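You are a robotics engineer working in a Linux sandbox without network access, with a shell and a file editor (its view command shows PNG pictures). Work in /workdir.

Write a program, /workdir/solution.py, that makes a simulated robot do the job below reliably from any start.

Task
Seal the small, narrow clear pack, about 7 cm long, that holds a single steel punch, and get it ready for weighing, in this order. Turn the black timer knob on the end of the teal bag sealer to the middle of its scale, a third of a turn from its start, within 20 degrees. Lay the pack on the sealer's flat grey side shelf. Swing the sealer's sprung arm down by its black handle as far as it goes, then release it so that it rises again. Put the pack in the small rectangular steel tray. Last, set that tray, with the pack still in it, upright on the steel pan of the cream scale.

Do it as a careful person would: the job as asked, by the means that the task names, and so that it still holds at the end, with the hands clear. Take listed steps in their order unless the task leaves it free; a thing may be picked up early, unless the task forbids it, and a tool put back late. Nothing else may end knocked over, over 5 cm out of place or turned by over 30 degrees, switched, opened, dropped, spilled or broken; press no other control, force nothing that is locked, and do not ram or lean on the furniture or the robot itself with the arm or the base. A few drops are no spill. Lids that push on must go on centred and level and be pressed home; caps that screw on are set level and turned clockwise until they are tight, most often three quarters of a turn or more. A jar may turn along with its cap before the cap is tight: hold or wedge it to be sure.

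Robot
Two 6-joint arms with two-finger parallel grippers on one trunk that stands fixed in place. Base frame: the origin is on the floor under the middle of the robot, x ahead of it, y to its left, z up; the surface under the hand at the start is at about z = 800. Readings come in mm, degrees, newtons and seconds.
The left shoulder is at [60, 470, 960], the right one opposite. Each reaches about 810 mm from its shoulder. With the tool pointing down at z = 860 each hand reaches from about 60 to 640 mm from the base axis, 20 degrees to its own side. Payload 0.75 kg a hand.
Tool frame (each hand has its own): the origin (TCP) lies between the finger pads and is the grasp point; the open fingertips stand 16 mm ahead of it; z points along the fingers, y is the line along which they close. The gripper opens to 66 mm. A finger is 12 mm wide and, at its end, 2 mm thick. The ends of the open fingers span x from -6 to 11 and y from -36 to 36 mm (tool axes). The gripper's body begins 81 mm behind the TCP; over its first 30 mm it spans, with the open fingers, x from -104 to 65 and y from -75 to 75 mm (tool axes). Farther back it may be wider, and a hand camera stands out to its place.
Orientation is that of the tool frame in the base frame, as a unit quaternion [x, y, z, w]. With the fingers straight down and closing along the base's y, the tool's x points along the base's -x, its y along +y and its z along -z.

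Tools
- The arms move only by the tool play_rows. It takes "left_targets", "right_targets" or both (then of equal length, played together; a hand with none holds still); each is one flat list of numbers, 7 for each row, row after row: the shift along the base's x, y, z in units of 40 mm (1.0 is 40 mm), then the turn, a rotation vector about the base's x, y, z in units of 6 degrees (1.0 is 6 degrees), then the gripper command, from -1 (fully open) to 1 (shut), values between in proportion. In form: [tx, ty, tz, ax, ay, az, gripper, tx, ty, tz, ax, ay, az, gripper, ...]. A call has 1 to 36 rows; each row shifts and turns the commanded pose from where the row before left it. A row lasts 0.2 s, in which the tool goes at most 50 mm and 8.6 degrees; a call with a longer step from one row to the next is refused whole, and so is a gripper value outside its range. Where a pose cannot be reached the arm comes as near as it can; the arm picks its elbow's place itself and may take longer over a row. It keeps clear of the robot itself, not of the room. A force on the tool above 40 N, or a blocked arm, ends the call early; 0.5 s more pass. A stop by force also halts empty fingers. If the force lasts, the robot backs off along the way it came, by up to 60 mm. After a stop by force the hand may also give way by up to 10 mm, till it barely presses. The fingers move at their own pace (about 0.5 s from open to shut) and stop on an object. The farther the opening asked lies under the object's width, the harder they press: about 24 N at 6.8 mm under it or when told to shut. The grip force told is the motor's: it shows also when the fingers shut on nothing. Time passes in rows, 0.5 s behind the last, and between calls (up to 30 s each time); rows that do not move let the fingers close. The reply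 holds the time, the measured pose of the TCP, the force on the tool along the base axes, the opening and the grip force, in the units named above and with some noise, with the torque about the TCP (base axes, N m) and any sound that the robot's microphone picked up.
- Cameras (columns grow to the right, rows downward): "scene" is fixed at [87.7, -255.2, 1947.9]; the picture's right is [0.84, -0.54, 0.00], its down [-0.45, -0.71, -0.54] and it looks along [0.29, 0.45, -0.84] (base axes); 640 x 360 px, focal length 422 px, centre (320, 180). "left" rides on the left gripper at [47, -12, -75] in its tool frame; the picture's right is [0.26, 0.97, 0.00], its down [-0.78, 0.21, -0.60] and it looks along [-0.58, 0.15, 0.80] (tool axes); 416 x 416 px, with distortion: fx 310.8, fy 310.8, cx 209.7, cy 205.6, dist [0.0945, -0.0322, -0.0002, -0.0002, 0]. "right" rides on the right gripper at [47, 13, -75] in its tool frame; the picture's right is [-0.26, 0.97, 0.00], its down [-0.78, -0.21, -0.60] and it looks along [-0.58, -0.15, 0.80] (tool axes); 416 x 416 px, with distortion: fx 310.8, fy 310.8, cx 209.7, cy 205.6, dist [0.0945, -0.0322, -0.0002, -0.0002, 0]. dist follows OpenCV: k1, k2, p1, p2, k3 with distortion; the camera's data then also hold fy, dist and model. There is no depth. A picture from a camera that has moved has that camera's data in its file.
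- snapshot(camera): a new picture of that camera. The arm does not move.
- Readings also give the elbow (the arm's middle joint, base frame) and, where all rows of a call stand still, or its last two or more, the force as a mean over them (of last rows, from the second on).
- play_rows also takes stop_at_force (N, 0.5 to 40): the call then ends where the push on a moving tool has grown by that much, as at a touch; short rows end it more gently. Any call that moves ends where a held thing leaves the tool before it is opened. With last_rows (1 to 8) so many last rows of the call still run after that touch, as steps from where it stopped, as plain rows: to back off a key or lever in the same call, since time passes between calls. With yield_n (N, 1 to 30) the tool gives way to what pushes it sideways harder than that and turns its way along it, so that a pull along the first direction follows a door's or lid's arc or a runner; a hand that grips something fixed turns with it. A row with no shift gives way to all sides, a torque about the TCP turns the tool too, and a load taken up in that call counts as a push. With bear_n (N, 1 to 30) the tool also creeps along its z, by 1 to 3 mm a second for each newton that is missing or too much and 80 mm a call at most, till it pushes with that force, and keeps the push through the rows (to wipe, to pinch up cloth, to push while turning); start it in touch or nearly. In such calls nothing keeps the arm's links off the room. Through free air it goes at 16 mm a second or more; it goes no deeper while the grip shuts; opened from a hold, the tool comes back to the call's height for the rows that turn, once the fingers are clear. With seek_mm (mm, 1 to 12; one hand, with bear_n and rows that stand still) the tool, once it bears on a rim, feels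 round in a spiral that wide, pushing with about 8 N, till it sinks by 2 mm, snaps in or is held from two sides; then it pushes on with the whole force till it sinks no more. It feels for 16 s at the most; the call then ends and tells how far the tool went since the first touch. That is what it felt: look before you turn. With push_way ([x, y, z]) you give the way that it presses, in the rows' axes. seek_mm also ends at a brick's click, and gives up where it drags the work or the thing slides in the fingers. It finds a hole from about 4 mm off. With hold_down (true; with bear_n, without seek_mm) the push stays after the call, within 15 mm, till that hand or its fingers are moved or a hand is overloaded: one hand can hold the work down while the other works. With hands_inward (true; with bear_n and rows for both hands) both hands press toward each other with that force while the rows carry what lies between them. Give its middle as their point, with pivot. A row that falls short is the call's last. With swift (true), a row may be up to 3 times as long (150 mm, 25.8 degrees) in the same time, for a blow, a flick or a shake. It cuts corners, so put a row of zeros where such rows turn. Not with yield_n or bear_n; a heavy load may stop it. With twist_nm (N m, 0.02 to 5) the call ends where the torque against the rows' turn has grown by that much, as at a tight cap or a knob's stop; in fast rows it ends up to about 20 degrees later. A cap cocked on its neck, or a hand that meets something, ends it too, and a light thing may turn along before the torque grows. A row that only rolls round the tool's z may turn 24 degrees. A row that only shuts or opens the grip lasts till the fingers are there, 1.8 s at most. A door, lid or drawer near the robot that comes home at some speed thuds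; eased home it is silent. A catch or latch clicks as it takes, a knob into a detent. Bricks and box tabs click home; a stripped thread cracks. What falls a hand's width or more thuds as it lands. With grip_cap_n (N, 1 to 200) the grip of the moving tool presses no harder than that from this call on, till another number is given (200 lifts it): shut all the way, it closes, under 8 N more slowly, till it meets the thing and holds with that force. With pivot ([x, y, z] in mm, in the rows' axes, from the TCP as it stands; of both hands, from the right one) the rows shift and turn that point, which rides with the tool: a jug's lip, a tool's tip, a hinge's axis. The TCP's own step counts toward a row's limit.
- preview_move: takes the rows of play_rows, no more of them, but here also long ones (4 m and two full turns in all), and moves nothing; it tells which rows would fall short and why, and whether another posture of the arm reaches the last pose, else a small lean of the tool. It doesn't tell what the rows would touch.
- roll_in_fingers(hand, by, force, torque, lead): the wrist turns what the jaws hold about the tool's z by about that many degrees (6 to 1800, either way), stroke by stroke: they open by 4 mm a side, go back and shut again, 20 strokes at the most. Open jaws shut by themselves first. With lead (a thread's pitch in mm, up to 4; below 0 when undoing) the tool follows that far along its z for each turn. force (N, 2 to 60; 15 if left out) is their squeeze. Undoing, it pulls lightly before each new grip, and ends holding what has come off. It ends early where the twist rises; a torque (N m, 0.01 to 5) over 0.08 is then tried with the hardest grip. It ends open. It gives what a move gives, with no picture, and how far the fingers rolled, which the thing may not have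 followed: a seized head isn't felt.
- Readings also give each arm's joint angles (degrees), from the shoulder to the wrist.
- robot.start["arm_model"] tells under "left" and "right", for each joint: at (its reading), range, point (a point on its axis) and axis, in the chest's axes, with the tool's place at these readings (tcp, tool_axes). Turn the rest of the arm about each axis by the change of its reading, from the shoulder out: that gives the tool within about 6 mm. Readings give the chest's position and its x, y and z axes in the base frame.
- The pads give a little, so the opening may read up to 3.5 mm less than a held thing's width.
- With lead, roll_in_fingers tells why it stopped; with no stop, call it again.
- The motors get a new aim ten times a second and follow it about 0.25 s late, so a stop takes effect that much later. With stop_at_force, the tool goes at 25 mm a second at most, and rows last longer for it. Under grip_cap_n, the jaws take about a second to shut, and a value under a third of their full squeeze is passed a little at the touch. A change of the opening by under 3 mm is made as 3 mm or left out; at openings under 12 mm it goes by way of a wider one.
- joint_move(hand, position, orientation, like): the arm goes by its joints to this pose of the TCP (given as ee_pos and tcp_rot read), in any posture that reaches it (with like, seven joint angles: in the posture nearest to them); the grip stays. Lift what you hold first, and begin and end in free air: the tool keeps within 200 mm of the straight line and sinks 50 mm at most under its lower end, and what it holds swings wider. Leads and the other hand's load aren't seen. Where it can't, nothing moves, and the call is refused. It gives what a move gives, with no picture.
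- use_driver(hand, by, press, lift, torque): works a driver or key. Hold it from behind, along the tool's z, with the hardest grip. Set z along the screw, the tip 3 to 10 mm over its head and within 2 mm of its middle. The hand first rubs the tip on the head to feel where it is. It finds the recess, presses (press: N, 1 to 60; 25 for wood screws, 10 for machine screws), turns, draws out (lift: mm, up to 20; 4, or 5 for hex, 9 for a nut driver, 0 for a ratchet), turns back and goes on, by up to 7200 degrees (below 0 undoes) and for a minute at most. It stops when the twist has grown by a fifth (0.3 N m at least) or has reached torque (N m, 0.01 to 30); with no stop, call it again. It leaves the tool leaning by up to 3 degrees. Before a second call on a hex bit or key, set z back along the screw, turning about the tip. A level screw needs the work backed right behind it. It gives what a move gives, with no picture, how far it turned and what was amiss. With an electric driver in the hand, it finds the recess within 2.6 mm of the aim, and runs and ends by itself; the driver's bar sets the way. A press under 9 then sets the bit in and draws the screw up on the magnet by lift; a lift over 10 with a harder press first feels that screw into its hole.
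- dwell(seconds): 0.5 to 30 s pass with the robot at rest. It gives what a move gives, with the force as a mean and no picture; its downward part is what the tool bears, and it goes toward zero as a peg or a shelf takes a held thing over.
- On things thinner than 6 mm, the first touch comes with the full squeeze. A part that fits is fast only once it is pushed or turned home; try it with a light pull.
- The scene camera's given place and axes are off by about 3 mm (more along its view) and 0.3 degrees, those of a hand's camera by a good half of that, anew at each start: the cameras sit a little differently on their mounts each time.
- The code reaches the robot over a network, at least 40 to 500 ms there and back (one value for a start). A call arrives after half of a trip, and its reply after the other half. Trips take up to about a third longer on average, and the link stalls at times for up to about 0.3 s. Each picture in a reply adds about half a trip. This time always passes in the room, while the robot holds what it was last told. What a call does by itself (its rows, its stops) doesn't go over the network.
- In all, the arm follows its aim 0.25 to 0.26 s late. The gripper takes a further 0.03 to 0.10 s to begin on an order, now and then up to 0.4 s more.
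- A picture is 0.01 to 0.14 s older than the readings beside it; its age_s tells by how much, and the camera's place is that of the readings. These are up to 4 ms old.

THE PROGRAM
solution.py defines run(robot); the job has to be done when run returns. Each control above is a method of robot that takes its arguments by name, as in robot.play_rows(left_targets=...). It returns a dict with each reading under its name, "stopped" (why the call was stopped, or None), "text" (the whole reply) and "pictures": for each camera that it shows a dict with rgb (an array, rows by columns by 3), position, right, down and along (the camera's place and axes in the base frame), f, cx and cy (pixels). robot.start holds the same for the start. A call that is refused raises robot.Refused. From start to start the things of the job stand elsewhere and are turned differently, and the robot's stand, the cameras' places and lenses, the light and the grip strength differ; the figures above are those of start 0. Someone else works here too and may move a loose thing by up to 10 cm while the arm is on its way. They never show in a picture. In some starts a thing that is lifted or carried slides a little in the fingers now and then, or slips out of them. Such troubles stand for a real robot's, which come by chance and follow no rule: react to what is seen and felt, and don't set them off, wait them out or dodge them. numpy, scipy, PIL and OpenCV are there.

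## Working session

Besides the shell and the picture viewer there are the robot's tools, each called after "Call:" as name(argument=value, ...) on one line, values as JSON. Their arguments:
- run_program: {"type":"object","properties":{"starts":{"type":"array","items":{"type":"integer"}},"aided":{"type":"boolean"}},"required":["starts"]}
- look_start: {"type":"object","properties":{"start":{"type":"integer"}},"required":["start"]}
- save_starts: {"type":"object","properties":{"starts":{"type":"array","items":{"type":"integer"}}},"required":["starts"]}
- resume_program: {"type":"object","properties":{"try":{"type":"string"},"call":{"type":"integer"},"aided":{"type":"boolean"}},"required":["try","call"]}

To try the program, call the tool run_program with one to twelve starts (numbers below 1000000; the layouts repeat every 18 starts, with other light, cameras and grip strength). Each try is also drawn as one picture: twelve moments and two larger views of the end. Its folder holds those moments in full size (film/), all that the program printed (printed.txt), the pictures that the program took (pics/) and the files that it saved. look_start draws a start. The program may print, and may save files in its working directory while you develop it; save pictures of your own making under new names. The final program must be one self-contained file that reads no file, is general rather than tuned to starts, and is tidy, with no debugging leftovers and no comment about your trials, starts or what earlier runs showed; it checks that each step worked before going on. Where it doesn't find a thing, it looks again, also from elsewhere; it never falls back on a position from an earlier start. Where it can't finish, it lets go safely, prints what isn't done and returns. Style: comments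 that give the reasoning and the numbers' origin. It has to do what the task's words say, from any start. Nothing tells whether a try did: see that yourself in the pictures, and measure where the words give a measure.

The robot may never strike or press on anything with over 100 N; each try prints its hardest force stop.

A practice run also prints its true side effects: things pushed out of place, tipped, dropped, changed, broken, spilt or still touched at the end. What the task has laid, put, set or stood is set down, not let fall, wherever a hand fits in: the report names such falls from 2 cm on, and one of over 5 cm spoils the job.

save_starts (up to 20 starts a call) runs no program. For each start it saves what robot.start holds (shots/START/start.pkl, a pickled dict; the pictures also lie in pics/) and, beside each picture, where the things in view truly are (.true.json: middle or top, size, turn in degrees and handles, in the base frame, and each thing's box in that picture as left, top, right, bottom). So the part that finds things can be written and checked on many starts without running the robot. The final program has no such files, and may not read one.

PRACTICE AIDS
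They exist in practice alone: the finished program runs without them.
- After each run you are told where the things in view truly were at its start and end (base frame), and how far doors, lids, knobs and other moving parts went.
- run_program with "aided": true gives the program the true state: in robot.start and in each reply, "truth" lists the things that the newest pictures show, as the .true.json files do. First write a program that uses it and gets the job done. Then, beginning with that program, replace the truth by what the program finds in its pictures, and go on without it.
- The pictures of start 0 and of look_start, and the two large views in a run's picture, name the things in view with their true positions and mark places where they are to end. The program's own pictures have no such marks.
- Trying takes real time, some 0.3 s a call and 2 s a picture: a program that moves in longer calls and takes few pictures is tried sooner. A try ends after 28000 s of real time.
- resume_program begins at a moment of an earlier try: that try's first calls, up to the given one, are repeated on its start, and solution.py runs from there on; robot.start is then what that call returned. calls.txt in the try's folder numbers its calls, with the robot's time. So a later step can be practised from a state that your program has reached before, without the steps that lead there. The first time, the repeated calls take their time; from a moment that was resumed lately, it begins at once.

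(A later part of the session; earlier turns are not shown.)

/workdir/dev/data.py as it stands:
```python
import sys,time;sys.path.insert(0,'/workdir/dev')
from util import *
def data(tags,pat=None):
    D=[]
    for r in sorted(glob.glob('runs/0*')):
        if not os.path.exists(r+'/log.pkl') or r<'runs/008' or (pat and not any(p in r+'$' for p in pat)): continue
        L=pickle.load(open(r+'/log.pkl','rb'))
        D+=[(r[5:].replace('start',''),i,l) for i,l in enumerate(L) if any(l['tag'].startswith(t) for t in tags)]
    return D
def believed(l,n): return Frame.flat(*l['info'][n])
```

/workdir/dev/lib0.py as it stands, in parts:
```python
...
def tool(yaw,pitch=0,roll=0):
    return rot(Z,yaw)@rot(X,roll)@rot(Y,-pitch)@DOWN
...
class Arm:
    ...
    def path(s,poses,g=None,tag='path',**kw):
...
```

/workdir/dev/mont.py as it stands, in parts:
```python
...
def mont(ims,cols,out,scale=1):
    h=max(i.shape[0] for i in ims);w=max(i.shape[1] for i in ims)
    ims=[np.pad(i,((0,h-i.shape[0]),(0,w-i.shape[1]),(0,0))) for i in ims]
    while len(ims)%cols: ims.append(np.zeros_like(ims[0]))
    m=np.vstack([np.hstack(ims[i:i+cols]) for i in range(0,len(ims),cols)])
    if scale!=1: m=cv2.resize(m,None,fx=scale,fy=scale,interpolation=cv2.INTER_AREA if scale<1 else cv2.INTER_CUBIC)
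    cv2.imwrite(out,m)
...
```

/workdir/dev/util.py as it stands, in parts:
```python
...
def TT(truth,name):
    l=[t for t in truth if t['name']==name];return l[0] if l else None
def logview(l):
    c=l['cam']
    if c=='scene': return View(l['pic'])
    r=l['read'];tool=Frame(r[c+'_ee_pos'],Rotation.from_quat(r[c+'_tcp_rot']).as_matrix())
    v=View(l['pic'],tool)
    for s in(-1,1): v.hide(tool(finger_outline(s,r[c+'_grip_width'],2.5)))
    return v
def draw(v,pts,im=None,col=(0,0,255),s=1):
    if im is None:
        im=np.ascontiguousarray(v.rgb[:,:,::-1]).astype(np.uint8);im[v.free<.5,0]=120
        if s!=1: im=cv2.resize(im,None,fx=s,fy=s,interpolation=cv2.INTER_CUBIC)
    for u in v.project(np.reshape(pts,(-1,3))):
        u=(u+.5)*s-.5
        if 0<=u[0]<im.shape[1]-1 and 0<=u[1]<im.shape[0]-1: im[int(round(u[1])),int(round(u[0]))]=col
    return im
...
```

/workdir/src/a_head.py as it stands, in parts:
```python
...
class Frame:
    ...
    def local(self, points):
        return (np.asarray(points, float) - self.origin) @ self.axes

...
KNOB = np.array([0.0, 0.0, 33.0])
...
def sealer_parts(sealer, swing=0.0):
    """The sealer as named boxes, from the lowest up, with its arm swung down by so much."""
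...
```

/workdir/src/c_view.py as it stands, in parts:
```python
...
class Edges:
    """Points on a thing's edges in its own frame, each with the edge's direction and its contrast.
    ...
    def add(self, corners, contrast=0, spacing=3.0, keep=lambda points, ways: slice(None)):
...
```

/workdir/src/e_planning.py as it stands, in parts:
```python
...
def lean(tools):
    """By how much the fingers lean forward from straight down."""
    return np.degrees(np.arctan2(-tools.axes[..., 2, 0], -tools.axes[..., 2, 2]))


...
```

View /workdir/start0/pics/000_scene.png

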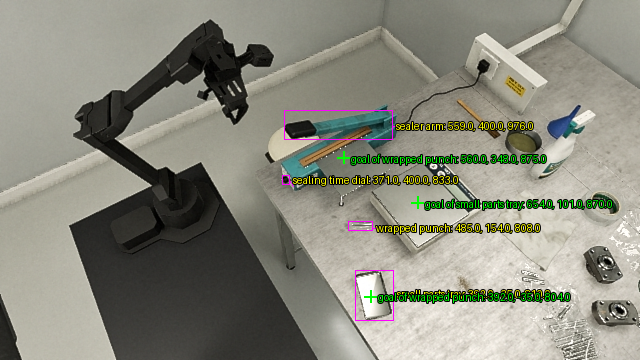

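```bash
cd /workdir && cat dev/tscene.py dev/tpack.py dev/ttray.py dev/tdial.py dev/t.py; ls runs; ls runs/010_start15 | head -30; cat runs/010_start15/printed.txt | head -220 | cut -c1-220
```

```text
import sys,time;sys.path.insert(0,'/workdir/dev')
from util import *
ims=[]
for s in map(int,sys.argv[1:]):
    d,t=shot(s);v=View(d['pictures']['scene'])
    for h in HANDS:
        c,r,_=arm_balls(h,(np.delete(d[h+'_joint angles'],2)*JOINT_SIGNS[h])[None],66);v.hide_balls(c[:,0],r+10)
    k=np.array(TT(t,'sealer arm')['pivot'])-HINGE
    t0=time.time();f=find_sealer(v);t1=time.time()
    if f is None: print(s,'none');continue
    m=sealer_match(v,v.teal(),f)[1]
    for b in sealer_parts(f).values(): v.hide(b.corners(4))
    sc=find_scale(v,np.array([600,0,0]),330);t2=time.time()
    v.hide(scale_box(sc[0][1]).corners(6))
    tr=find_trays(v,np.array([450,0,800.]),400,np.arange(0,180,4),2.5);t3=time.time()
    v.hide(tray_box(tr[0][1]).corners(5));v.hide(FURNITURE['deck'].corners(10))
    pk=find_packs(v,np.array([450,0,800.]),400);t4=time.time()
    T=TT(t,'small parts tray');P=packpose(TT(t,'wrapped punch'))
    rank=[i for i,(r,p) in enumerate(pk) if np.linalg.norm((p.origin-P.origin)[:2])<28]
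    print(s,(f.origin-k)[:2],round(f.yaw,1),'%.2f'%m,'| scale',(sc[0][1].origin-k-[283,-299,0])[:2],round(sc[0][1].yaw),'%.2f %.2f'%(sc[0][0],sc[1][0]),'| tray',(tr[0][1].origin-T['centre'])[:2],round(wrap(tr[0][1].yaw-T['yaw'],180)),'%.2f %.2f'%(tr[0][0],tr[1][0]),tr[1][1].origin[:2].round(),
      '| pack',rank,(pk[0][1].origin-P.origin)[:2],round(wrap(pk[0][1].yaw-P.yaw,180)),'%.2f %.2f'%(pk[0][0],pk[1][0]),pk[1][1].origin[:2].round(),np.diff([t0,t4]),flush=True)
    im=draw(v,np.zeros((0,3)))
    for i,(r,p) in enumerate(pk[:3]): cv2.putText(im,str(i),tuple(v.project(p.origin).astype(int)),0,.5,(0,0,255))
    ims.append(lab(im[:,:,::-1],str(s)))
mont(ims[:12],3,f'pics/s{sys.argv[1]}.png')
import sys;sys.path.insert(0,'/workdir/dev')
from data import *
pat=sys.argv[1:];ims=[];ims2=[]
for r,i,l in data(['pack','down5'],pat):
    v=logview(l);e=believed(l,'pack');t0=time.time()
    if l['tag']=='down5':
        tips=v.tool(grid((-6,6),(-28,28),(16,)));lv=tips[:,2].min()
        c=v.tool([0,0,8]);fr=Frame.flat([*c[:2],lv],bearing(v.tool.axes[:,1])-90)
        o,a=find_punch_end(v,fr);print(r,i,'DOWN',o,'%.2f'%a,'-> rel believed',e.local(fr([*o,0])),'%.1fs'%(time.time()-t0))
        continue
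    c=find_packs_close(v,e,45,35)
    print(r,i,l['tag'],[('%.2f'%a,e.local(p.origin)[:2].round(),round(wrap(p.yaw-e.yaw,180))) for a,p in c[:3]],'%.1f'%(time.time()-t0))
import sys;sys.path.insert(0,'/workdir/dev')
from data import *
pat=sys.argv[1:];ims=[];rng=np.random.default_rng(0)
for r,i,l in data(['tray','down200'],pat):
    if l['cam']=='scene' or (l['tag']=='down200' and pat[:1]!=['_']): continue
    v=logview(l);e=believed(l,'tray');t0=time.time()
    if 'grip' in l['info']:
        g=Frame(*l['info']['grip'][1:]);v.hide(v.tool(g.local(grid((-36, 36), (-12, 12), (3, 34)))))
    s=find_tray_close(v,e,45,20)
    if s is None: print(r,i,'none');continue
    print(r,i,l['tag'],s.pose.origin-e.origin,round(wrap(s.pose.yaw-e.yaw,180),1),s.tilt,'%.2f'%s.support,'%.1fs'%(time.time()-t0))
    ims.append(lab(draw(v,s.seeming()(TRAY_EDGES.points))[:,:,::-1],f'{r} {i}'))
mont(ims[-20:],5,'pics/p0.png')
import sys,time;sys.path.insert(0,'/workdir/dev')
from util import *
ims=[];rng=np.random.default_rng(0)
for r in sorted(glob.glob('runs/00[89]_*')+glob.glob('runs/01*')):
    if not os.path.exists(r+'/log.pkl') or (len(sys.argv)>1 and not any(r.endswith(a) for a in sys.argv[1:])): continue
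    L=pickle.load(open(r+'/log.pkl','rb'))
    for i,l in enumerate(L):
        if l['tag']!='dial' or 'info' not in l: continue
        v=logview(l);T=TT(l['truth'],'sealing time dial')
        s0=Frame.flat(l['info']['sealer'][0]+rng.normal(0,1,3)*[5,5,3],l['info']['sealer'][1])
        t0=time.time();seen,a=find_dial(v,s0);t=time.time()-t0
        print(r[5:],i,seen.pose.origin+KNOB-T['centre'],seen.tilt,'%.2f'%seen.support,a and round(a,1),'true %.1f'%(T['now']-120),'err',a and round(a-T['now']+120,1),'%.1fs'%t,flush=True)
        h=LABEL_HALF_WIDTH;e=Edges().add([(PANEL_X, y, z) for y, z in ((h, LABEL_LOW), (h, LABEL_HIGH), (-h, LABEL_HIGH),(-h, LABEL_LOW), (h, LABEL_LOW))]).add(on_dial(KNOB_FACE_X,KNOB_RADIUS,np.arange(0,361,10)))
        ims.append(draw(v,seen.seeming()(e.points)))
mont(ims[:12],4,'pics/d.png')
import sys;sys.path.insert(0,'/workdir/dev')
from data import *
ims=[]
for r,i,l in data(['pack55']):
    v=logview(l);e=believed(l,'pack');t0=time.time()
    c=find_packs_close(v,e,45,35)
    p=c[0][1];im=rect(v,p+8*Z,70,45,.5)[:,:,::-1].copy()
    cv2.rectangle(im,(90-64,140-58),(90+64,140+58),(0,0,255),1);cv2.line(im,(90,0),(90,20),(0,0,255),1)
    ims+=[lab(im[:,:,::-1],f'{r} {i}')]
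mont(ims,9,'pics/p0.png')
002_start11
003_start0
004_start0
004_start5
006_start2
007_start2
008_start0
008_start1
008_start17
009_start3
009_start5
009_start6
009_start8
010_start11
010_start15
010_start3
010_start7
calls.pkl
calls.txt
film
film.png
log.pkl
pics
printed.txt
solution.py
1 1.6 l join go<park [ 305.1  470.1 1156.1] cmd [-4.3  1.4  4.8] got [ -3.6 187.3 -45.8] f [11. -0. 10.] w 65.9 [  0. -19.  91.  -0. 108.  -0.] 
2 snap 0 scene survey
sealer [320.3 258.5 800. ] 0.3775194640611457
3 4.3 l join go<set_timer [ 368.9  213.9 1214.7] cmd [-6.5  1.2 12.2] got [  63.8 -256.2   58.6] f [12. -5. 10.] w 65.9 [ 25. -19.  98.  38.  56. -18.] 
4 6.2 l join go<set_timer [ 342.5  113.5 1302. ] cmd [-6.2  7.3 12.4] got [ -26.4 -100.4   87.3] f [11. -8.  5.] w 65.9 [ 50. -19. 104.  73.   4. -34.] 
5 8.1 l join go<set_timer [ 293.3  133.7 1189.6] cmd [-2.8  6.  10. ] got [ -49.2   20.2 -112.4] f [  6. -12.   4.] w 65.9 [ 75. -20. 111. 114. -48. -54.] 
6 9.7 l join go<set_timer [259.  256.7 889.2] cmd [ 0.   1.8 -1.7] got [ -34.3  123.  -300.4] f [-0. -2.  7.] w 65.9 [ 75.  -5. 146. 114. -48. -54.] 
7 snap 1 left dial
DIAL [-1.2 -1.4 -1.8] [ 2.1  0.2 -1.8] 0.98 -121.93159623284902 true -120.0
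8 12.4 l play reach<set_timer [285.1 261.1 855.8] cmd [ 27.1   5.1 -32.2] got [ 26.1   4.4 -33.4] f [ 0. -3.  6.] w 65.9  
9 snap 2 left dial
DIAL [-0.2  1.  -1. ] [ 2.4 -1.5 -1.3] 0.97 -119.81941222570177 true -120.0
10 13.9 l play open<set_timer [285.5 261.4 855.4] cmd [0. 0. 0.] got [ 0.4  0.3 -0.4] f [-0. -2.  7.] w 44.0  
11 15.2 l play reach<set_timer [299.1 257.6 845.6] cmd [16.9 -8.8 -6.8] got [13.6 -3.8 -9.8] f [-6.  6.  8.] w 44.0  
12 16.3 l play reach<set_timer [308.5 253.2 835.8] cmd [10.1 -5.  -8.4] got [ 9.4 -4.4 -9.8] f [-6.  6.  9.] w 44.0  
13 18.0 l play shut<shut [310.3 253.4 835.6] cmd [0. 0. 0.] got [ 1.8  0.2 -0.2] f [-5.  5.  2.] w 22.7  
14 18.9 l play shut<shut [310.3 253.4 835.6] cmd [0. 0. 0.] got [0. 0. 0.] f [-4.  6.  2.] w 22.7  
15 23.6 l play set_timer<run [308.8 248.3 834.6] cmd [-1.9 -6.7 -2. ] got [-1.5 -5.1 -1. ] f [-7. 14.  6.] w 22.7  
16 25.2 l play open<set_timer [308.6 248.5 834.4] cmd [0. 0. 0.] got [-0.2  0.2 -0.2] f [ 1. -1. -1.] w 43.7  
17 26.7 l play reach<set_timer [285.7 236.2 853.6] cmd [-23.7 -13.9  27.2] got [-22.9 -12.3  19.2] f [  0.   2. -11.] w 43.7  
18 28.2 l play open<set_timer [285.6 236.1 853.7] cmd [0. 0. 0.] got [-0.1 -0.1  0.1] f [ 0. -4.  0.] w 65.7  
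19 snap 3 left dial
DIAL [-1.4 -0.5 -2.3] [ 1.5  1.  -1.9] 0.97 -57.4060749215122 true -56.2
20 32.2 l play reach<set_timer [286.3 261.9 855.8] cmd [ -1.5  34.4 -10. ] got [ 0.7 25.8  2.1] f [ 1. -4.  6.] w 65.7  
21 snap 4 left dial
DIAL [-0.5  0.6 -0.9] [ 2.4 -1.6 -1.3] 0.97 -56.55128416261596 true -56.2
22 33.8 l play open<set_timer [287.  264.1 854.9] cmd [0. 0. 0.] got [ 0.7  2.2 -0.9] f [2. 4. 7.] w 43.7  
23 35.1 l play reach<set_timer [299.5 256.  846.1] cmd [16.8 -9.8 -6.4] got [12.5 -8.1 -8.8] f [-6.  8.  7.] w 43.7  
24 36.2 l play reach<set_timer [309.4 251.2 838.1] cmd [10.1 -4.7 -8.6] got [ 9.9 -4.8 -8. ] f [-6.  5.  9.] w 43.7  
25 37.1 l play reach<set_timer [310.  249.7 838.8] cmd [-2.1  4.1 -2.5] got [ 0.6 -1.5  0.7] f [ 1. -5.  8.] w 43.7  
26 38.0 l play reach<set_timer [310.1 254.8 836.3] cmd [-1.1  4.5 -0.5] got [ 0.1  5.1 -2.5] f [ 2. -3.  3.] w 43.7  
27 39.0 l play reach<set_timer [307.1 254.3 835.4] cmd [-2.2 -5.3  5.1] got [-3.  -0.5 -0.9] f [  7.  -7. -14.] w 43.7  
28 41.2 l play shut<shut [305.6 252.8 835.2] cmd [0. 0. 0.] got [-1.5 -1.5 -0.2] f [  9. -10.  -4.] w 21.7  
29 42.1 l play shut<shut [305.5 252.9 835.2] cmd [0. 0. 0.] got [-0.1  0.1  0. ] f [  9. -10.  -5.] w 21.7  
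30 46.8 l play set_timer<run [304.  248.6 833.7] cmd [-1.  -9.4 -4.8] got [-1.5 -4.3 -1.5] f [-6. 15.  5.] w 21.4  
31 48.0 l play open<set_timer [305.2 246.  834.7] cmd [0. 0. 0.] got [ 1.2 -2.6  1. ] f [-3. 10.  5.] w 44.4  
32 49.5 l play reach<set_timer [283.3 233.9 853.2] cmd [-22.5 -15.3  28.2] got [-21.9 -12.1  18.5] f [  1.   3. -10.] w 44.4  
33 51.0 l play open<set_timer [283.2 233.8 853.3] cmd [0. 0. 0.] got [-0.1 -0.1  0.1] f [-1. -0.  1.] w 65.9  
34 snap 5 left dial
DIAL [-1.2 -0.4 -2.1] [ 1.6  1.2 -2.1] 0.99 -3.66347599674169 true 1.2000000000000028
35 53.5 l play reach<set_timer [259.3 248.  886.3] cmd [-25.5  18.6  26.2] got [-23.9  14.2  33. ] f [  3. -12.  -5.] w 65.9  
36 55.2 l join go<park [ 291.6  121.4 1188.3] cmd [-0.8  5.5 18.4] got [  32.3 -126.6  302. ] f [ 1. -1. -7.] w 65.9 [ 75. -18. 110. 115. -48. -54.] 
37 57.1 l join go<park [ 345.6  106.3 1301.9] cmd [-6.1  9.3 20.9] got [ 54.  -15.1 113.6] f [-1. -4. -2.] w 65.9 [ 50. -18. 103.  82.   3. -41.] 
38 59.1 l join go<park [ 371.1  210.7 1216. ] cmd [-5.4  4.5 16.5] got [ 25.5 104.4 -85.9] f [ 1. -3. -8.] w 65.9 [ 26. -18.  97.  38.  56. -18.] 
39 61.0 l join go<park [ 305.   469.7 1155.6] cmd [-4.5  1.8  9.3] got [-66.1 259.  -60.4] f [ 2. -1. -9.] w 65.9 [  0. -19.  91.  -0. 108.  -0.] 
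40 snap 6 scene survey
sealer [320.4 258.5 800. ] 0.2630242463518917
41 64.1 l join go<aim_camera [ 429.7  278.7 1118.4] cmd [ 1.7 -2.6  5. ] got [ 124.7 -191.   -37.2] f [-14.   8.  -9.] w 65.9 [29. 10. 67. -3. 99. 48.] 
42 65.6 l join go<aim_camera [ 377.8    8.9 1012.9] cmd [ 0.6 -3.3  8.6] got [ -51.9 -269.8 -105.5] f [-14.  22.  -8.] w 65.9 [57. 38. 43. -5. 90. 96.] 
43 66.7 l join go<aim_camera [377.8   6.9 917.2] cmd [0.4 0.2 2.2] got [  0.   -2.  -95.7] f [ 1. -3.  5.] w 65.9 [57. 48. 43. -5. 90. 96.] 
44 snap 7 left pack110
45 68.3 l join go<aim_camera [378.2   7.6 885.1] cmd [ 0.4 -1.5  4.2] got [  0.4   0.7 -32.1] f [-1.  1.  4.] w 65.9 [ 62.  51.  44. -19.  88. 103.] 
46 snap 8 left pack55
47 70.4 l join go<take [425.1  22.6 852.1] cmd [ 4.2 -3.4 29.8] got [ 46.9  15.  -33. ] f [ 20. -27.  -2.] w 65.9 [ 54.  51.  49. -11.  78. 141.] 
48 71.3 l play open<take [424.1  22.6 851.5] cmd [0. 0. 0.] got [-1.   0.  -0.6] f [ 19. -28.  -2.] w 56.0  
49 72.2 l play reach<take [425.8  22.8 857. ] cmd [ 2.7 -0.5  8.6] got [1.7 0.2 5.5] f [ 12. -19.  -3.] w 56.0  
50 74.5 l play lower<take [427.3  22.  847.7] cmd [ -2.8   4.1 -39.8] got [ 1.5 -0.8 -9.3] f [ 3. -5.  5.] w 56.0  
51 76.3 l play lower<take [425.7  23.8 828.5] cmd [ -1.6  -0.1 -15.6] got [ -1.6   1.8 -19.2] f [ 2. -3. -1.] w 56.0  stopped in row 2 (left hand): the force on the tool changed by as much as was asked; the commanded pos
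52 77.3 l play press_down<lower [426.9  23.1 830.2] cmd [ 0.7 -1.8 -3.1] got [ 1.2 -0.7  1.7] f [-7. 10.  1.] w 56.0  
53 78.3 l play press_down<lower [425.1  21.6 823.7] cmd [-1.2 -2.3  3.5] got [-1.8 -1.5 -6.5] f [ 12. -18.  -0.] w 56.0  
54 79.2 l play press_down<lower [426.1  22.5 824.4] cmd [ 2.6  1.3 -3.1] got [1.  0.9 0.7] f [-10.  14.  -2.] w 56.0  
55 80.1 l play press_down<lower [426.9  21.4 824.8] cmd [-0.   0.2 -3.1] got [ 0.8 -1.1  0.4] f [  8. -12.   2.] w 56.0  
56 81.0 l play press_down<lower [426.2  22.5 823. ] cmd [-1.7  2.5 -3.2] got [-0.7  1.1 -1.8] f [-2.  2. -2.] w 55.7  
57 82.0 l play press_down<lower [425.8  22.8 822.9] cmd [ 0.4 -0.3 -2.2] got [-0.4  0.3 -0.1] f [ 12. -18.   6.] w 55.9  
58 82.9 l play press_down<lower [428.   22.2 824.7] cmd [ 1.9 -3.5  1. ] got [ 2.2 -0.6  1.8] f [-16.  21.   0.] w 56.0  
59 83.8 l play press_down<lower [427.7  22.1 824.7] cmd [-3.4  1.7 -3.2] got [-0.3 -0.1  0. ] f [-5.  9.  2.] w 56.0  
60 84.7 l play press_down<lower [425.1  22.7 822.7] cmd [-2.4  1.  -3.9] got [-2.6  0.6 -2. ] f [-11.  17.   2.] w 55.7  
61 85.6 l play press_down<lower [425.4  22.7 822.6] cmd [ 1.7  1.1 -4.9] got [ 0.3  0.  -0.1] f [  6. -10.  13.] w 56.4  
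62 86.5 l play lower<take [423.6  24.6 822.6] cmd [ 0.   0.  14.7] got [-1.8  1.9  0. ] f [-11.  14.  -0.] w 56.0  
63 snap 9 left down5
64 90.4 l play shut<shut [425.5  25.3 824.9] cmd [0. 0. 0.] got [1.9 0.7 2.3] f [-4.  6.  1.] w 16.5  
65 91.8 l play shut<shut [425.6  25.4 824.8] cmd [0. 0. 0.] got [ 0.1  0.1 -0.1] f [-3.  6.  2.] w 13.6  
66 92.7 l play shut<shut [425.6  25.4 824.8] cmd [0. 0. 0.] got [0. 0. 0.] f [-4.  4.  0.] w 13.6  
67 94.2 l play reach<take [427.7  19.8 869.5] cmd [ 4.  -7.6 70.6] got [ 2.1 -5.6 44.7] f [ 1.  1. -9.] w 13.6  
68 95.4 l play reach<take [426.   22.1 859.2] cmd [ -2.3   5.8 -32.6] got [ -1.7   2.3 -10.3] f [  8. -13.   3.] w 13.6  
69 97.5 l play reach<follow [427.4  19.3 948.9] cmd [-0.4 -2.5 81.9] got [ 1.4 -2.8 89.7] f [-14.  20.  -4.] w 13.4  
70 98.4 l play reach<follow [427.8  20.2 946.4] cmd [ 1.   1.1 10.7] got [ 0.4  0.9 -2.5] f [ 15. -22.   6.] w 12.7  
71 99.3 l play reach<follow [427.2  21.9 933.9] cmd [ -1.3   0.8 -12. ] got [ -0.6   1.7 -12.5] f [ 15. -21.   5.] w 12.6  
72 101.2 l play reach<follow [458.   82.9 944.8] cmd [31.8 63.7 17.9] got [30.8 61.  10.9] f [ 19. -21.   2.] w 12.6  
73 102.2 l play reach<follow [456.7  85.7 936.8] cmd [ -2.9   2.2 -30.2] got [-1.3  2.8 -8. ] f [-6.  5. -0.] w 12.6  
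74 104.3 l play reach<follow [488.5 148.4 947.6] cmd [33.9 61.8 12.5] got [31.8 62.7 10.8] f [-20.  16.  -6.] w 12.5  
75 105.2 l play reach<follow [488.4 151.3 938.8] cmd [ -4.4   1.5 -13.6] got [-0.1  2.9 -8.8] f [ 4. -3.  6.] w 12.5  
76 106.1 l play reach<follow [485.5 149.5 937.3] cmd [-1.6 -2.5  3.1] got [-2.9 -1.8 -1.5] f [-4.  4. -0.] w 12.5  
77 107.0 l play reach<put [484.8 147.9 936.4] cmd [-0.9 -0.9 -1.8] got [-0.7 -1.6 -0.9] f [ 2. -2.  3.] w 12.5  
78 108.0 l play reach<put [485.3 148.6 936.3] cmd [ 1.2  0.5 11.4] got [ 0.5  0.7 -0.1] f [ 6. -4.  0.] w 12.5  
79 109.4 l play reach<put [485.2 149.3 936.5] cmd [0.3 0.1 5.1] got [-0.1  0.7  0.2] f [ 2.  0. -6.] w 11.6  
80 110.3 l play reach<put [484.4 148.3 936.6] cmd [-0.9 -0.5 -9.8] got [-0.8 -1.   0.1] f [-2.  2. -2.] w 11.6  
81 111.6 l play lower<put [485.4 148.6 939.3] cmd [  4.6   1.5 -14.5] got [1.  0.3 2.7] f [-16.  13.  -7.] w 11.6  stopped in row 3 (left hand): the force on the tool changed by as much as was asked; the commanded pose n
82 113.7 l play lower<put [489.1 148.1 916.1] cmd [  0.4  -0.9 -32.6] got [  3.7  -0.5 -23.2] f [ 3. -2.  6.] w 11.6  
83 114.6 l play press_down<lower [486.3 146.4 915.7] cmd [-1.3 -2.9  5. ] got [-2.8 -1.7 -0.4] f [-18.  16.  -4.] w 11.6  
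84 115.6 l play press_down<lower [486.8 147.2 914.6] cmd [0.9 4.3 0. ] got [ 0.5  0.8 -1.1] f [ 6. -7.  5.] w 11.6  
85 116.6 l play press_down<lower [486.  149.2 915. ] cmd [ 0.5  1.6 19.8] got [-0.8  2.   0.4] f [ 20. -18.  -1.] w 11.6  
86 117.5 l play press_down<lower [485.1 149.8 913. ] cmd [ -2.4  -0.3 -21.3] got [-0.9  0.6 -2. ] f [ 7. -5.  4.] w 11.6  
87 118.4 l play press_down<lower [486.3 147.9 917.2] cmd [ 2.6 -4.2  3.3] got [ 1.2 -1.9  4.2] f [-19.  15.  -3.] w 11.6  
88 119.3 l play press_down<lower [487.3 149.1 917.7] cmd [ 0.2  0.9 -0.7] got [1.  1.2 0.5] f [-19.  17.  -5.] w 11.6  
89 120.3 l play press_down<lower [486.3 147.6 915.7] cmd [-2.6 -0.4 -4. ] got [-1.  -1.5 -2. ] f [ 4. -4.  6.] w 11.6  
90 121.2 l play press_down<lower [485.4 149.  913.2] cmd [ 0.1  1.9 -2.9] got [-0.9  1.4 -2.5] f [-6.  5.  2.] w 11.6  
91 122.1 l play press_down<lower [485.3 149.  910.5] cmd [-0.2 -0.6 -3. ] got [-0.1  0.  -2.7] f [-3.  4.  1.] w 11.6  
92 123.0 l play press_down<lower [486.1 148.2 908. ] cmd [-0.3 -0.3 -3.1] got [ 0.8 -0.8 -2.5] f [ 4. -3.  6.] w 11.6  
93 123.9 l play press_down<lower [484.9 148.  905.4] cmd [-0.5  1.2 -3. ] got [-1.2 -0.2 -2.6] f [ 2. -2.  4.] w 11.6  
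94 124.8 l play press_down<lower [484.7 149.5 900. ] cmd [ 1.7  2.6 -2.9] got [-0.2  1.5 -5.4] f [-13.  10.   0.] w 11.6  
95 125.8 l play press_down<lower [486.  148.8 899.9] cmd [ 0.2 -1.  -3. ] got [ 1.3 -0.7 -0.1] f [ 0. -2.  6.] w 11.8  
96 126.7 l play press_down<lower [486.2 149.2 897.1] cmd [-1.  -0.2 -2.9] got [ 0.2  0.4 -2.8] f [ 7. -6.  8.] w 11.8  
97 127.6 l play press_down<lower [486.1 148.9 894.7] cmd [-1.3 -0.7 -3. ] got [-0.1 -0.3 -2.4] f [10. -7. 11.] w 11.8  
98 128.5 l play press_down<lower [485.7 148.9 894.2] cmd [-1.4 -0.6 -3. ] got [-0.4  0.  -0.5] f [ 9. -8. 12.] w 11.8  
99 130.0 l play lower<put [483.6 150.  895.5] cmd [0.  0.  9.2] got [-2.1  1.1  1.3] f [-13.  12.  -1.] w 10.5  
100 131.1 l play open<put [483.7 149.9 895.4] cmd [0. 0. 0.] got [ 0.1 -0.1 -0.1] f [ 3. -3.  4.] w 30.5  
101 133.1 l play reach<put [485.5 147.4 954.7] cmd [ 2.7 -2.  83.5] got [ 1.8 -2.5 59.3] f [ 1.  1. -8.] w 30.5  
102 134.0 l play reach<put [486.2 148.6 952.8] cmd [  0.1   3.2 -26.3] got [ 0.7  1.2 -1.9] f [ 6. -5.  6.] w 30.5  
103 135.3 l play open<aim_camera [486.2 148.7 952.5] cmd [0. 0. 0.] got [ 0.   0.1 -0.3] f [-6.  7. -1.] w 65.5  
104 136.7 l join go<aim_camera [443.7 124.7 957.5] cmd [-0.3 -0.4 24.2] got [-42.5 -24.    5. ] f [ 17. -18.   3.] w 65.5 [ 49.  30.  68. -20.  78.  83.] 
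105 snap 10 left pack70
106 138.4 l join go<park [ 413.7  160.7 1168.4] cmd [-5.6  4.9 21.8] got [-30.   36.  210.9] f [ 1.  0. -9.] w 65.5 [ 49.   6.  68. -19.  79.  83.] 
107 139.8 l join go<park [ 399.2  350.  1163. ] cmd [-6.2  4.5  9.7] got [-14.5 189.3  -5.4] f [14. -6.  9.] w 65.5 [ 25.  -7.  79. -10.  94.  42.] 
108 141.3 l join go<park [ 305.3  468.9 1155.8] cmd [-6.2  0.9  5.1] got [-93.9 118.9  -7.2] f [12. -2.  7.] w 65.5 [  0. -19.  91.   0. 108.  -0.] 
109 snap 11 scene onshelf
PACK [ 168.1 -122.3   75. ]
110 143.2 l join go<swing_lever [ 415.7  260.3 1111.5] cmd [ 1.7 -2.6  4.8] got [ 110.4 -208.6  -44.3] f [-14.   9.  -9.] w 65.5 [ 30.  12.  64.   0. 104.  31.] 
111 snap 12 left handle
112 148.4 l play shut<shut [ 417.6  258.  1111.9] cmd [0. 0. 0.] got [ 1.9 -2.3  0.4] f [-9.  6. -5.] w 0.0  
113 149.3 l play shut<shut [ 417.6  258.  1111.8] cmd [0. 0. 0.] got [ 0.   0.  -0.1] f [-8.  6. -4.] w 0.0  
114 150.9 l play reach<swing_lever [ 402.8  258.6 1089.9] cmd [-19.3   1.7 -11.5] got [-14.8   0.6 -21.9] f [ 17. -10.   9.] w 0.0  
115 155.6 l play swing_lever<run [357.4 259.8 960.5] cmd [ -41.5   -1.3 -149.7] got [ -45.4    1.2 -129.4] f [ 2.  0. 12.] w 0.0  
116 156.5 l play press_down<swing_lever [356.3 259.8 956.4] cmd [-5.8 -0.6 -2.9] got [-1.1  0.  -4.1] f [1. 2. 7.] w 0.0  
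117 157.4 l play press_down<swing_lever [355.1 259.8 953. ] cmd [-0.4 -2.2 -0.3] got [-1.2  0.  -3.4] f [ 9. -2. 11.] w 0.0  
118 158.3 l play press_down<swing_lever [354.7 259.3 950.6] cmd [-0.7 -1.1 -3. ] got [-0.4 -0.5 -2.4] f [10. -1. 12.] w 0.0  
119 159.3 l play press_down<swing_lever [354.4 259.1 948.9] cmd [ 0.1 -0.9 -3. ] got [-0.3 -0.2 -1.7] f [ 6.  2. 12.] w 0.0  
120 160.2 l play press_down<swing_lever [354.3 258.6 946.9] cmd [ 0.6 -0.8 -3. ] got [-0.1 -0.5 -2. ] f [ 2.  4. 12.] w 0.0  
121 161.1 l play press_down<swing_lever [353.8 258.3 944.4] cmd [ 0.8  0.9 -3. ] got [-0.5 -0.3 -2.5] f [ 3.  2. 13.] w 0.0   heard: thud
122 162.0 l play press_down<swing_lever [353.6 258.1 940.9] cmd [ 1.7  1.8 -3. ] got [-0.2 -0.2 -3.5] f [ 1.  3. 14.] w 0.0  
123 162.9 l play press_down<swing_lever [353.6 258.1 937.5] cmd [ 2.1  2.3 -3. ] got [ 0.   0.  -3.4] f [ 3. -3. 19.] w 0.0  
124 163.8 l play press_down<swing_lever [353.7 258.1 937.5] cmd [ 0.8  0.6 -3. ] got [0.1 0.  0. ] f [-0. -1. 25.] w 0.0  
125 164.8 l play press_down<swing_lever [353.8 258.2 937.4] cmd [ 1.3  1.4 -3. ] got [ 0.1  0.1 -0.1] f [-3. -1. 28.] w 0.0  
126 165.7 l play press_down<swing_lever [353.8 258.2 937.4] cmd [ 0.1  0.8 -3. ] got [0. 0. 0.] f [-12.   4.  26.] w 0.0  
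127 169.4 l play swing_lever<run [ 388.   259.4 1066. ] cmd [ 33.3  -0.6 144.2] got [ 34.2   1.2 128.6] f [-13.   6.  -6.] w 0.0  
128 170.7 l play reach<swing_lever [ 413.7  260.7 1111.5] cmd [26.5  0.8 47.2] got [25.7  1.3 45.5] f [-15.   9. -12.] w 0.0  
129 172.3 l join go<park [ 305.6  468.6 1156. ] cmd [-6.5  1.2  4.9] got [-108.1  207.9   44.5] f [11. -1.  8.] w 0.0 [  0. -19.  91.   0. 108.  -0.] 
130 snap 13 scene afterlever
131 174.9 r join go<aim_camera [414.2  75.3 951.1] cmd [ 1.3  4.5 11.1] got [ 114.3  545.7 -207.2] f [-11. -20.  -3.] w 65.9 [ 61.  42.  54. -15.  53.  27.] 
132 snap 14 right pack110
133 176.4 r join go<aim_camera [424.1  85.  933.6] cmd [ 3.   1.7 10.7] got [  9.9   9.7 -17.5] f [-14. -22.  -2.] w 65.9 [ 60.  46.  50. -15.  52.  27.] 
134 snap 15 right pack55
135 177.9 r join go<take [ 420.9   80.7 1047.2] cmd [-2.1 -4.2 33. ] got [ -3.2  -4.3 113.6] f [ 8. 14.  0.] w 65.9 [ 60.  36.  50. -15.  52.  27.] 
136 179.9 r join go<take [ 380.2  187.1 1084.7] cmd [ 2.5 -0.4 13.6] got [-40.7 106.4  37.5] f [-12. -18.  -1.] w 65.9 [ 60.  42.  47.  39.  24. -30.] 
137 181.9 r join go<take [ 460.2  179.6 1082. ] cmd [ 2.1 -1.6 14.5] got [80.  -7.5 -2.7] f [-4. -8. 10.] w 65.9 [ 60.  49.  45.  90.  -4. -81.] 
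138 183.9 r join go<take [481.7 131.6 932.1] cmd [ 2.6 -0.1 10.2] got [  21.5  -48.  -149.9] f [-4. -6.  1.] w 65.9 [  59.   55.   42.  149.  -33. -142.] 
139 185.0 r play open<take [481.3 131.3 929.7] cmd [0. 0. 0.] got [-0.4 -0.3 -2.4] f [-15. -26.  -0.] w 56.0  
140 186.6 r play lower<take [481.4 130.8 911.6] cmd [ -0.8  -0.5 -22.9] got [  0.1  -0.5 -18.1] f [2. 5. 6.] w 56.0  
141 187.9 r play lower<take [482.9 129.8 897.1] cmd [ -1.1   0.8 -14.5] got [  1.5  -1.  -14.5] f [2. 4. 5.] w 56.0  
142 188.8 r play press_down<lower [481.8 130.5 892.4] cmd [-1.6  1.3 -4.3] got [-1.1  0.7 -4.7] f [2. 4. 5.] w 56.0  
143 189.7 r play press_down<lower [480.9 132.9 892.2] cmd [ 1.6 -0.6 -3.6] got [-0.9  2.4 -0.2] f [3. 8. 6.] w 56.0  
144 190.6 r play press_down<lower [481.9 132.4 892.3] cmd [ 2.1 -0.8  0.5] got [ 1.  -0.5  0.1] f [-12. -22.   5.] w 56.0  
145 191.6 r play press_down<lower [482.6 132.7 891.9] cmd [-0.3 -1.3 -4.7] got [ 0.7  0.3 -0.4] f [ 7. 15.  8.] w 56.0  
146 192.5 r play press_down<lower [482.7 131.7 892. ] cmd [-0.7 -1.5 -3. ] got [ 0.1 -1.   0.1] f [-4. -6.  6.] w 56.0  
147 193.4 r play press_down<lower [482.2 132.  892.2] cmd [-0.8 -0.2 -2.8] got [-0.5  0.3  0.2] f [4. 8. 9.] w 56.0  
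148 194.3 r play lower<take [481.1 129.6 892.4] cmd [ 0.  0. 15.] got [-1.1 -2.4  0.2] f [-2. -4.  4.] w 56.0  
149 snap 16 right down5
150 198.3 r play shut<shut [479.8 130.3 892.4] cmd [0. 0. 0.] got [-1.3  0.7  0. ] f [-2. -2.  3.] w 14.7  
151 199.3 r play shut<shut [479.8 130.1 892.5] cmd [0. 0. 0.] got [ 0.  -0.2  0.1] f [1. 2. 3.] w 14.7  
152 200.8 r play reach<take [481.  130.6 927.7] cmd [ 0.7  3.2 75.3] got [ 1.2  0.5 35.2] f [ 0.  1. -9.] w 14.7  
153 203.6 r play reach<follow [389.3  -5.3 926.2] cmd [ -94.7 -136.9  -25.2] got [ -91.7 -135.9   -1.5] f [ 8. 17. -5.] w 14.7  
154 206.3 r play reach<follow [ 294.4 -140.2  926.2] cmd [ -93.3 -136.6  -11.2] got [ -94.9 -134.9    0. ] f [ 6. 14. -5.] w 14.6  
155 207.6 r play reach<follow [ 295.2 -139.5  881.8] cmd [  2.6   0.3 -58.1] got [  0.8   0.7 -44.4] f [0. 3. 5.] w 14.6  
156 snap 17 right trayheld
157 209.2 r play reach<follow [ 319.4 -142.5  881.5] cmd [25.2 -0.  13.6] got [24.2 -3.  -0.3] f [ 4. 15. -5.] w 14.6  
158 210.6 r play reach<follow [ 344.1 -147.5  880.3] cmd [25.1 -4.7  0.1] got [24.7 -5.  -1.2] f [ 5. 14. -6.] w 14.6  
159 211.7 r play reach<follow [ 344.3 -148.7  860.4] cmd [ -1.  -2. -35.] got [  0.2  -1.2 -19.9] f [-1.  3.  6.] w 14.7  
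160 213.1 r play lower<put [ 345.8 -149.2  841.6] cmd [  0.8   0.5 -17.6] got [  1.5  -0.5 -18.8] f [-2. -5.  4.] w 14.7  
161 214.3 r play lower<put [ 346.8 -147.9  831.8] cmd [ -0.9   0.1 -11.4] got [ 1.   1.3 -9.8] f [-0.  2.  5.] w 14.7  
162 215.2 r play press_down<lower [ 346.4 -148.3  828.4] cmd [-1.3  0.1 -3. ] got [-0.4 -0.4 -3.4] f [-0.  1.  5.] w 14.6  
163 216.1 r play press_down<lower [ 345.3 -148.8  825.3] cmd [ 0.2  2.  -2. ] got [-1.1 -0.5 -3.1] f [-3. -4.  6.] w 14.6  
164 217.0 r play press_down<lower [ 345.6 -146.5  824.3] cmd [ 1.   1.5 -2.4] got [ 0.3  2.3 -1. ] f [-6. -9.  8.] w 14.6  
165 217.9 r play press_down<lower [ 345.7 -145.5  822.4] cmd [-0.9 -4.3 -4.8] got [ 0.1  1.  -1.9] f [-1.  6. 10.] w 14.1  
166 218.8 r play press_down<lower [ 345.8 -145.5  822.3] cmd [ 0.7 -2.8 -2.5] got [ 0.1  0.  -0.1] f [-1.  9. 11.] w 14.1  
167 219.8 r play lower<put [ 345.3 -147.5  822.3] cmd [0.  0.  8.9] got [-0.5 -2.   0. ] f [ 2.  5. -0.] w 13.9  
168 221.3 r play open<put [ 345.4 -147.7  822.4] cmd [0. 0. 0.] got [ 0.1 -0.2  0.1] f [0. 1. 0.] w 29.8  
169 223.2 r play reach<put [ 345.9 -146.9  872.5] cmd [ 2.3  8.  64.1] got [ 0.5  0.8 50.1] f [ -1.  -2. -10.] w 29.8  
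170 225.2 r join go<park [ 458.1  -81.1 1064.7] cmd [-0.3 -2.3 28.3] got [112.2  65.8 192.2] f [ 0.  4. -2.] w 29.8 [ 44.   6. 105.  84.   2. -47.] 
171 227.1 r join go<park [ 424.4 -206.1 1128.4] cmd [-3.2 -2.8 19.6] got [ -33.7 -125.    63.7] f [  1.   2. -10.] w 29.8 [ 22.  -6.  98.  42.  55. -23.] 
172 229.1 r join go<park [ 304.7 -469.7 1155.4] cmd [-4.2 -1.8  9.5] got [-119.7 -263.6   27. ] f [ 1.  1. -8.] w 29.8 [  0. -19.  91.   0. 108.  -0.] 
173 snap 18 scene intray
PACK [-2.4  2.7  4. ]
174 231.7 r play open<aim_camera [ 304.4 -471.  1155.7] cmd [0. 0. 0.] got [-0.3 -1.3  0.3] f [ 1. -0.  1.] w 65.8  
175 233.3 r join go<aim_camera [ 370.  -319.5 1033.9] cmd [ 0.6  1.7 -0.5] got [  65.6  151.5 -121.8] f [1. 1. 6.] w 65.8 [ 32.  -4. 101. -12.  82.  43.] 
176 234.9 r join go<aim_camera [ 280.8 -141.   900.7] cmd [-1.   1.2  0.8] got [ -89.2  178.5 -133.2] f [1. 1. 6.] w 65.8 [ 66.  11. 110. -23.  55.  86.] 
177 snap 19 right tray
178 236.9 r join go<take [ 350.7 -113.8  860.9] cmd [1.7 6.  5.1] got [ 69.9  27.2 -39.8] f [ -5. -12.   4.] w 65.8 [ 66.  25. 105. -52.  51. 109.] 
179 238.0 r play open<take [ 351.5 -112.1  861.8] cmd [0. 0. 0.] got [0.8 1.7 0.9] f [-4. -7.  4.] w 24.2  
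180 239.6 r play lower<take [ 350.6 -113.6  844.7] cmd [ -1.3  -4.9 -20. ] got [ -0.9  -1.5 -17.1] f [1. 3. 5.] w 24.2  
181 240.9 r play lower<take [ 350.5 -115.1  829.4] cmd [  1.1  -1.1 -13.9] got [ -0.1  -1.5 -15.3] f [-3. -1.  5.] w 24.2  
182 241.8 r play press_down<lower [ 351.8 -113.   827.4] cmd [-0.1  2.1 -2.8] got [ 1.3  2.1 -2. ] f [0. 4. 5.] w 24.2  
183 242.7 r play press_down<lower [ 350.9 -113.8  824.8] cmd [-0.6  1.4 -1.3] got [-0.9 -0.8 -2.6] f [-2. -7.  4.] w 24.1  
184 243.6 r play press_down<lower [ 351.3 -113.3  823.2] cmd [ 1.1  0.7 -2.2] got [ 0.4  0.5 -1.6] f [ -5. -14.   7.] w 24.4  
185 244.6 r play press_down<lower [ 352.1 -112.8  822.8] cmd [-1.8 -3.1 -5.5] got [ 0.8  0.5 -0.4] f [-1.  4. 12.] w 24.4  
186 245.6 r play lower<take [ 351.8 -113.   822.6] cmd [0.  0.  8.4] got [-0.3 -0.2 -0.2] f [3. 4. 2.] w 23.8  
187 snap 20 right down200
188 247.0 r play shut<shut [ 351.7 -113.3  823. ] cmd [0. 0. 0.] got [-0.1 -0.3  0.4] f [ 4. 10.  1.] w 2.7  
189 247.9 r play shut<shut [ 351.4 -113.5  823. ] cmd [0. 0. 0.] got [-0.3 -0.2  0. ] f [3. 4. 2.] w 2.7  
190 249.6 r play reach<take [ 349.2 -114.3  859.7] cmd [ 3.5  4.1 55. ] got [-2.2 -0.8 36.7] f [  0.   1. -11.] w 2.4  
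191 snap 21 scene traylifted
{'name': 'small parts tray', 'centre': [348.0, -151.0, 846.0], 'size': [125.0, 75.0, 20.0], 'yaw': 171.0, 'tilt': 3, 'foot_top_z': [834.0, 858.0]}
192 251.5 r play reach<follow [ 348.1 -115.1  926. ] cmd [-2.8 -3.2 67. ] got [-1.1 -0.8 66.3] f [  0.   0. -10.] w 2.4  
193 253.6 r play reach<follow [460.8 -68.  926.8] cmd [113.   48.2 -11.8] got [112.7  47.1   0.8] f [-10. -12.  -0.] w 2.4  
194 255.7 r play reach<follow [571.7 -20.2 926.6] cmd [111.4  45.5   3.2] got [110.9  47.8  -0.2] f [-21. -17.  -4.] w 2.4  
195 256.6 r play reach<put [573.7 -17.2 929.7] cmd [2.3 1.9 4.1] got [2.  3.  3.1] f [-21. -18.  -3.] w 2.4  
196 258.3 r play lower<put [573.6 -19.1 912.1] cmd [ -1.8  -3.1 -24.2] got [ -0.1  -1.9 -17.6] f [4. 3. 4.] w 2.4  
197 259.6 r play lower<put [573.6 -19.9 898.8] cmd [ -0.9   1.  -13.1] got [  0.   -0.8 -13.3] f [4. 3. 4.] w 2.4  
198 260.5 r play press_down<lower [573.2 -19.1 895.9] cmd [-1.8  1.5 -5.7] got [-0.4  0.8 -2.9] f [4. 2. 6.] w 2.4  
199 261.4 r play press_down<lower [574.4 -18.3 893.9] cmd [ 0.3  0.8 -3. ] got [ 1.2  0.8 -2. ] f [5. 3. 6.] w 2.5  
200 262.3 r play press_down<lower [574.3 -18.1 894.1] cmd [0.3 0.6 0.4] got [-0.1  0.2  0.2] f [-18. -16.   1.] w 2.4  
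201 263.2 r play press_down<lower [574.3 -18.1 894. ] cmd [-0.4 -0.7 -3.1] got [ 0.   0.  -0.1] f [-5. -6.  5.] w 2.4  
202 264.1 r play press_down<lower [573.5 -18.7 892.7] cmd [-2.4 -1.6 -7.5] got [-0.8 -0.6 -1.3] f [5. 4. 7.] w 2.7  
203 265.1 r play press_down<lower [573.2 -18.5 891.4] cmd [ 1.6  0.9 -0.1] got [-0.3  0.2 -1.3] f [-17. -14.   4.] w 2.7  
204 266.2 r play press_down<lower [574.9 -17.5 891.3] cmd [-0.  -1.4 -6.8] got [ 1.7  1.  -0.1] f [ 6.  6. 14.] w 2.9  
205 267.1 r play lower<put [573.7 -18.1 891.4] cmd [ 0.   0.  12.2] got [-1.2 -0.6  0.1] f [-9. -7.  3.] w 2.9  
206 268.6 r play open<put [573.5 -18.3 891.7] cmd [0. 0. 0.] got [-0.2 -0.2  0.3] f [2. 3. 0.] w 19.7  
207 270.5 r play reach<put [572.3 -18.6 939.5] cmd [ 1.8  0.4 87.2] got [-1.2 -0.3 47.8] f [-0.  1. -8.] w 19.7  
208 271.6 r play open<aim_camera [572.1 -18.4 941.2] cmd [0. 0. 0.] got [-0.2  0.2  1.7] f [ 8.  8. -6.] w 65.9  
209 273.2 r join go<aim_camera [ 538.7 -105.8  960. ] cmd [ 1.1 -2.4 32.5] got [-33.4 -87.4  18.8] f [ 8.  6. -4.] w 65.9 [ 36.  39.  52.   3.  70. -10.] 
210 snap 22 right tray
```

```bash
cd /workdir && cat > dev/t.py <<'EOF'
import sys;sys.path.insert(0,'/workdir/dev')
from data import *
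ims=[]
for r,i,l in data(['handle']):
    v=logview(l);e=believed(l,'sealer')
    P=sealer_parts(e)
    pts=[]
    for n in('handle','lever'):
        b=P[n];c=np.array([[b.low[0],b.low[1],b.high[2]],[b.high[0],b.low[1],b.high[2]],[b.high[0],b.high[1],b.high[2]],[b.low[0],b.high[1],b.high[2]],[b.low[0],b.low[1],b.high[2]]])
        pts.append(b.frame(Edges().add(c,spacing=1).points))
    print(r,i,e.origin+KNOB-TT(l['truth'],'sealing time dial')['centre'],e.yaw,e.local(v.tool.origin),lean(v.tool))
    ims.append(lab(draw(v,np.vstack(pts))[:,:,::-1],f'{r} {i}'))
mont(ims,4,'pics/p0.png')
EOF
python3 dev/t.py
```

```text
008_0 11 [8.7 4.1 0. ] 0.044494162552889904 [ 93.8   2.2 305.5] -1.031305467336161
008_1 11 [0.  1.6 0. ] 0.08980924810383815 [ 91.6   1.5 304.7] 8.945739748487135
008_17 11 [-1.4 -2.6  0. ] -0.29235261730849793 [ 92.8   2.2 306.2] -1.0317544416420201
009_5 12 [-1.5  4.2  0. ] 0.2258541302144177 [ 90.8   2.5 304.6] 8.604442443023459
009_6 11 [1.5 6.4 0. ] -0.30259635389378603 [ 91.4   2.4 304.5] 8.600716209874658
009_8 11 [-4.  -1.2  0. ] 0.2853453881825353 [ 91.8   2.  304.4] 8.94803294575053
010_11 12 [4.8 3.8 0. ] 0.07503819764058824 [ 86.6   2.7 308.9] 29.689475786615652
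010_15 12 [-0.6  8.5  0. ] 0.2630242463518917 [ 95.3   1.4 311.5] -0.11459048951631441
010_7 12 [-8.2  2.1  0. ] 0.44345510829209245 [ 92.3   0.9 311.3] 9.870276291296152
```

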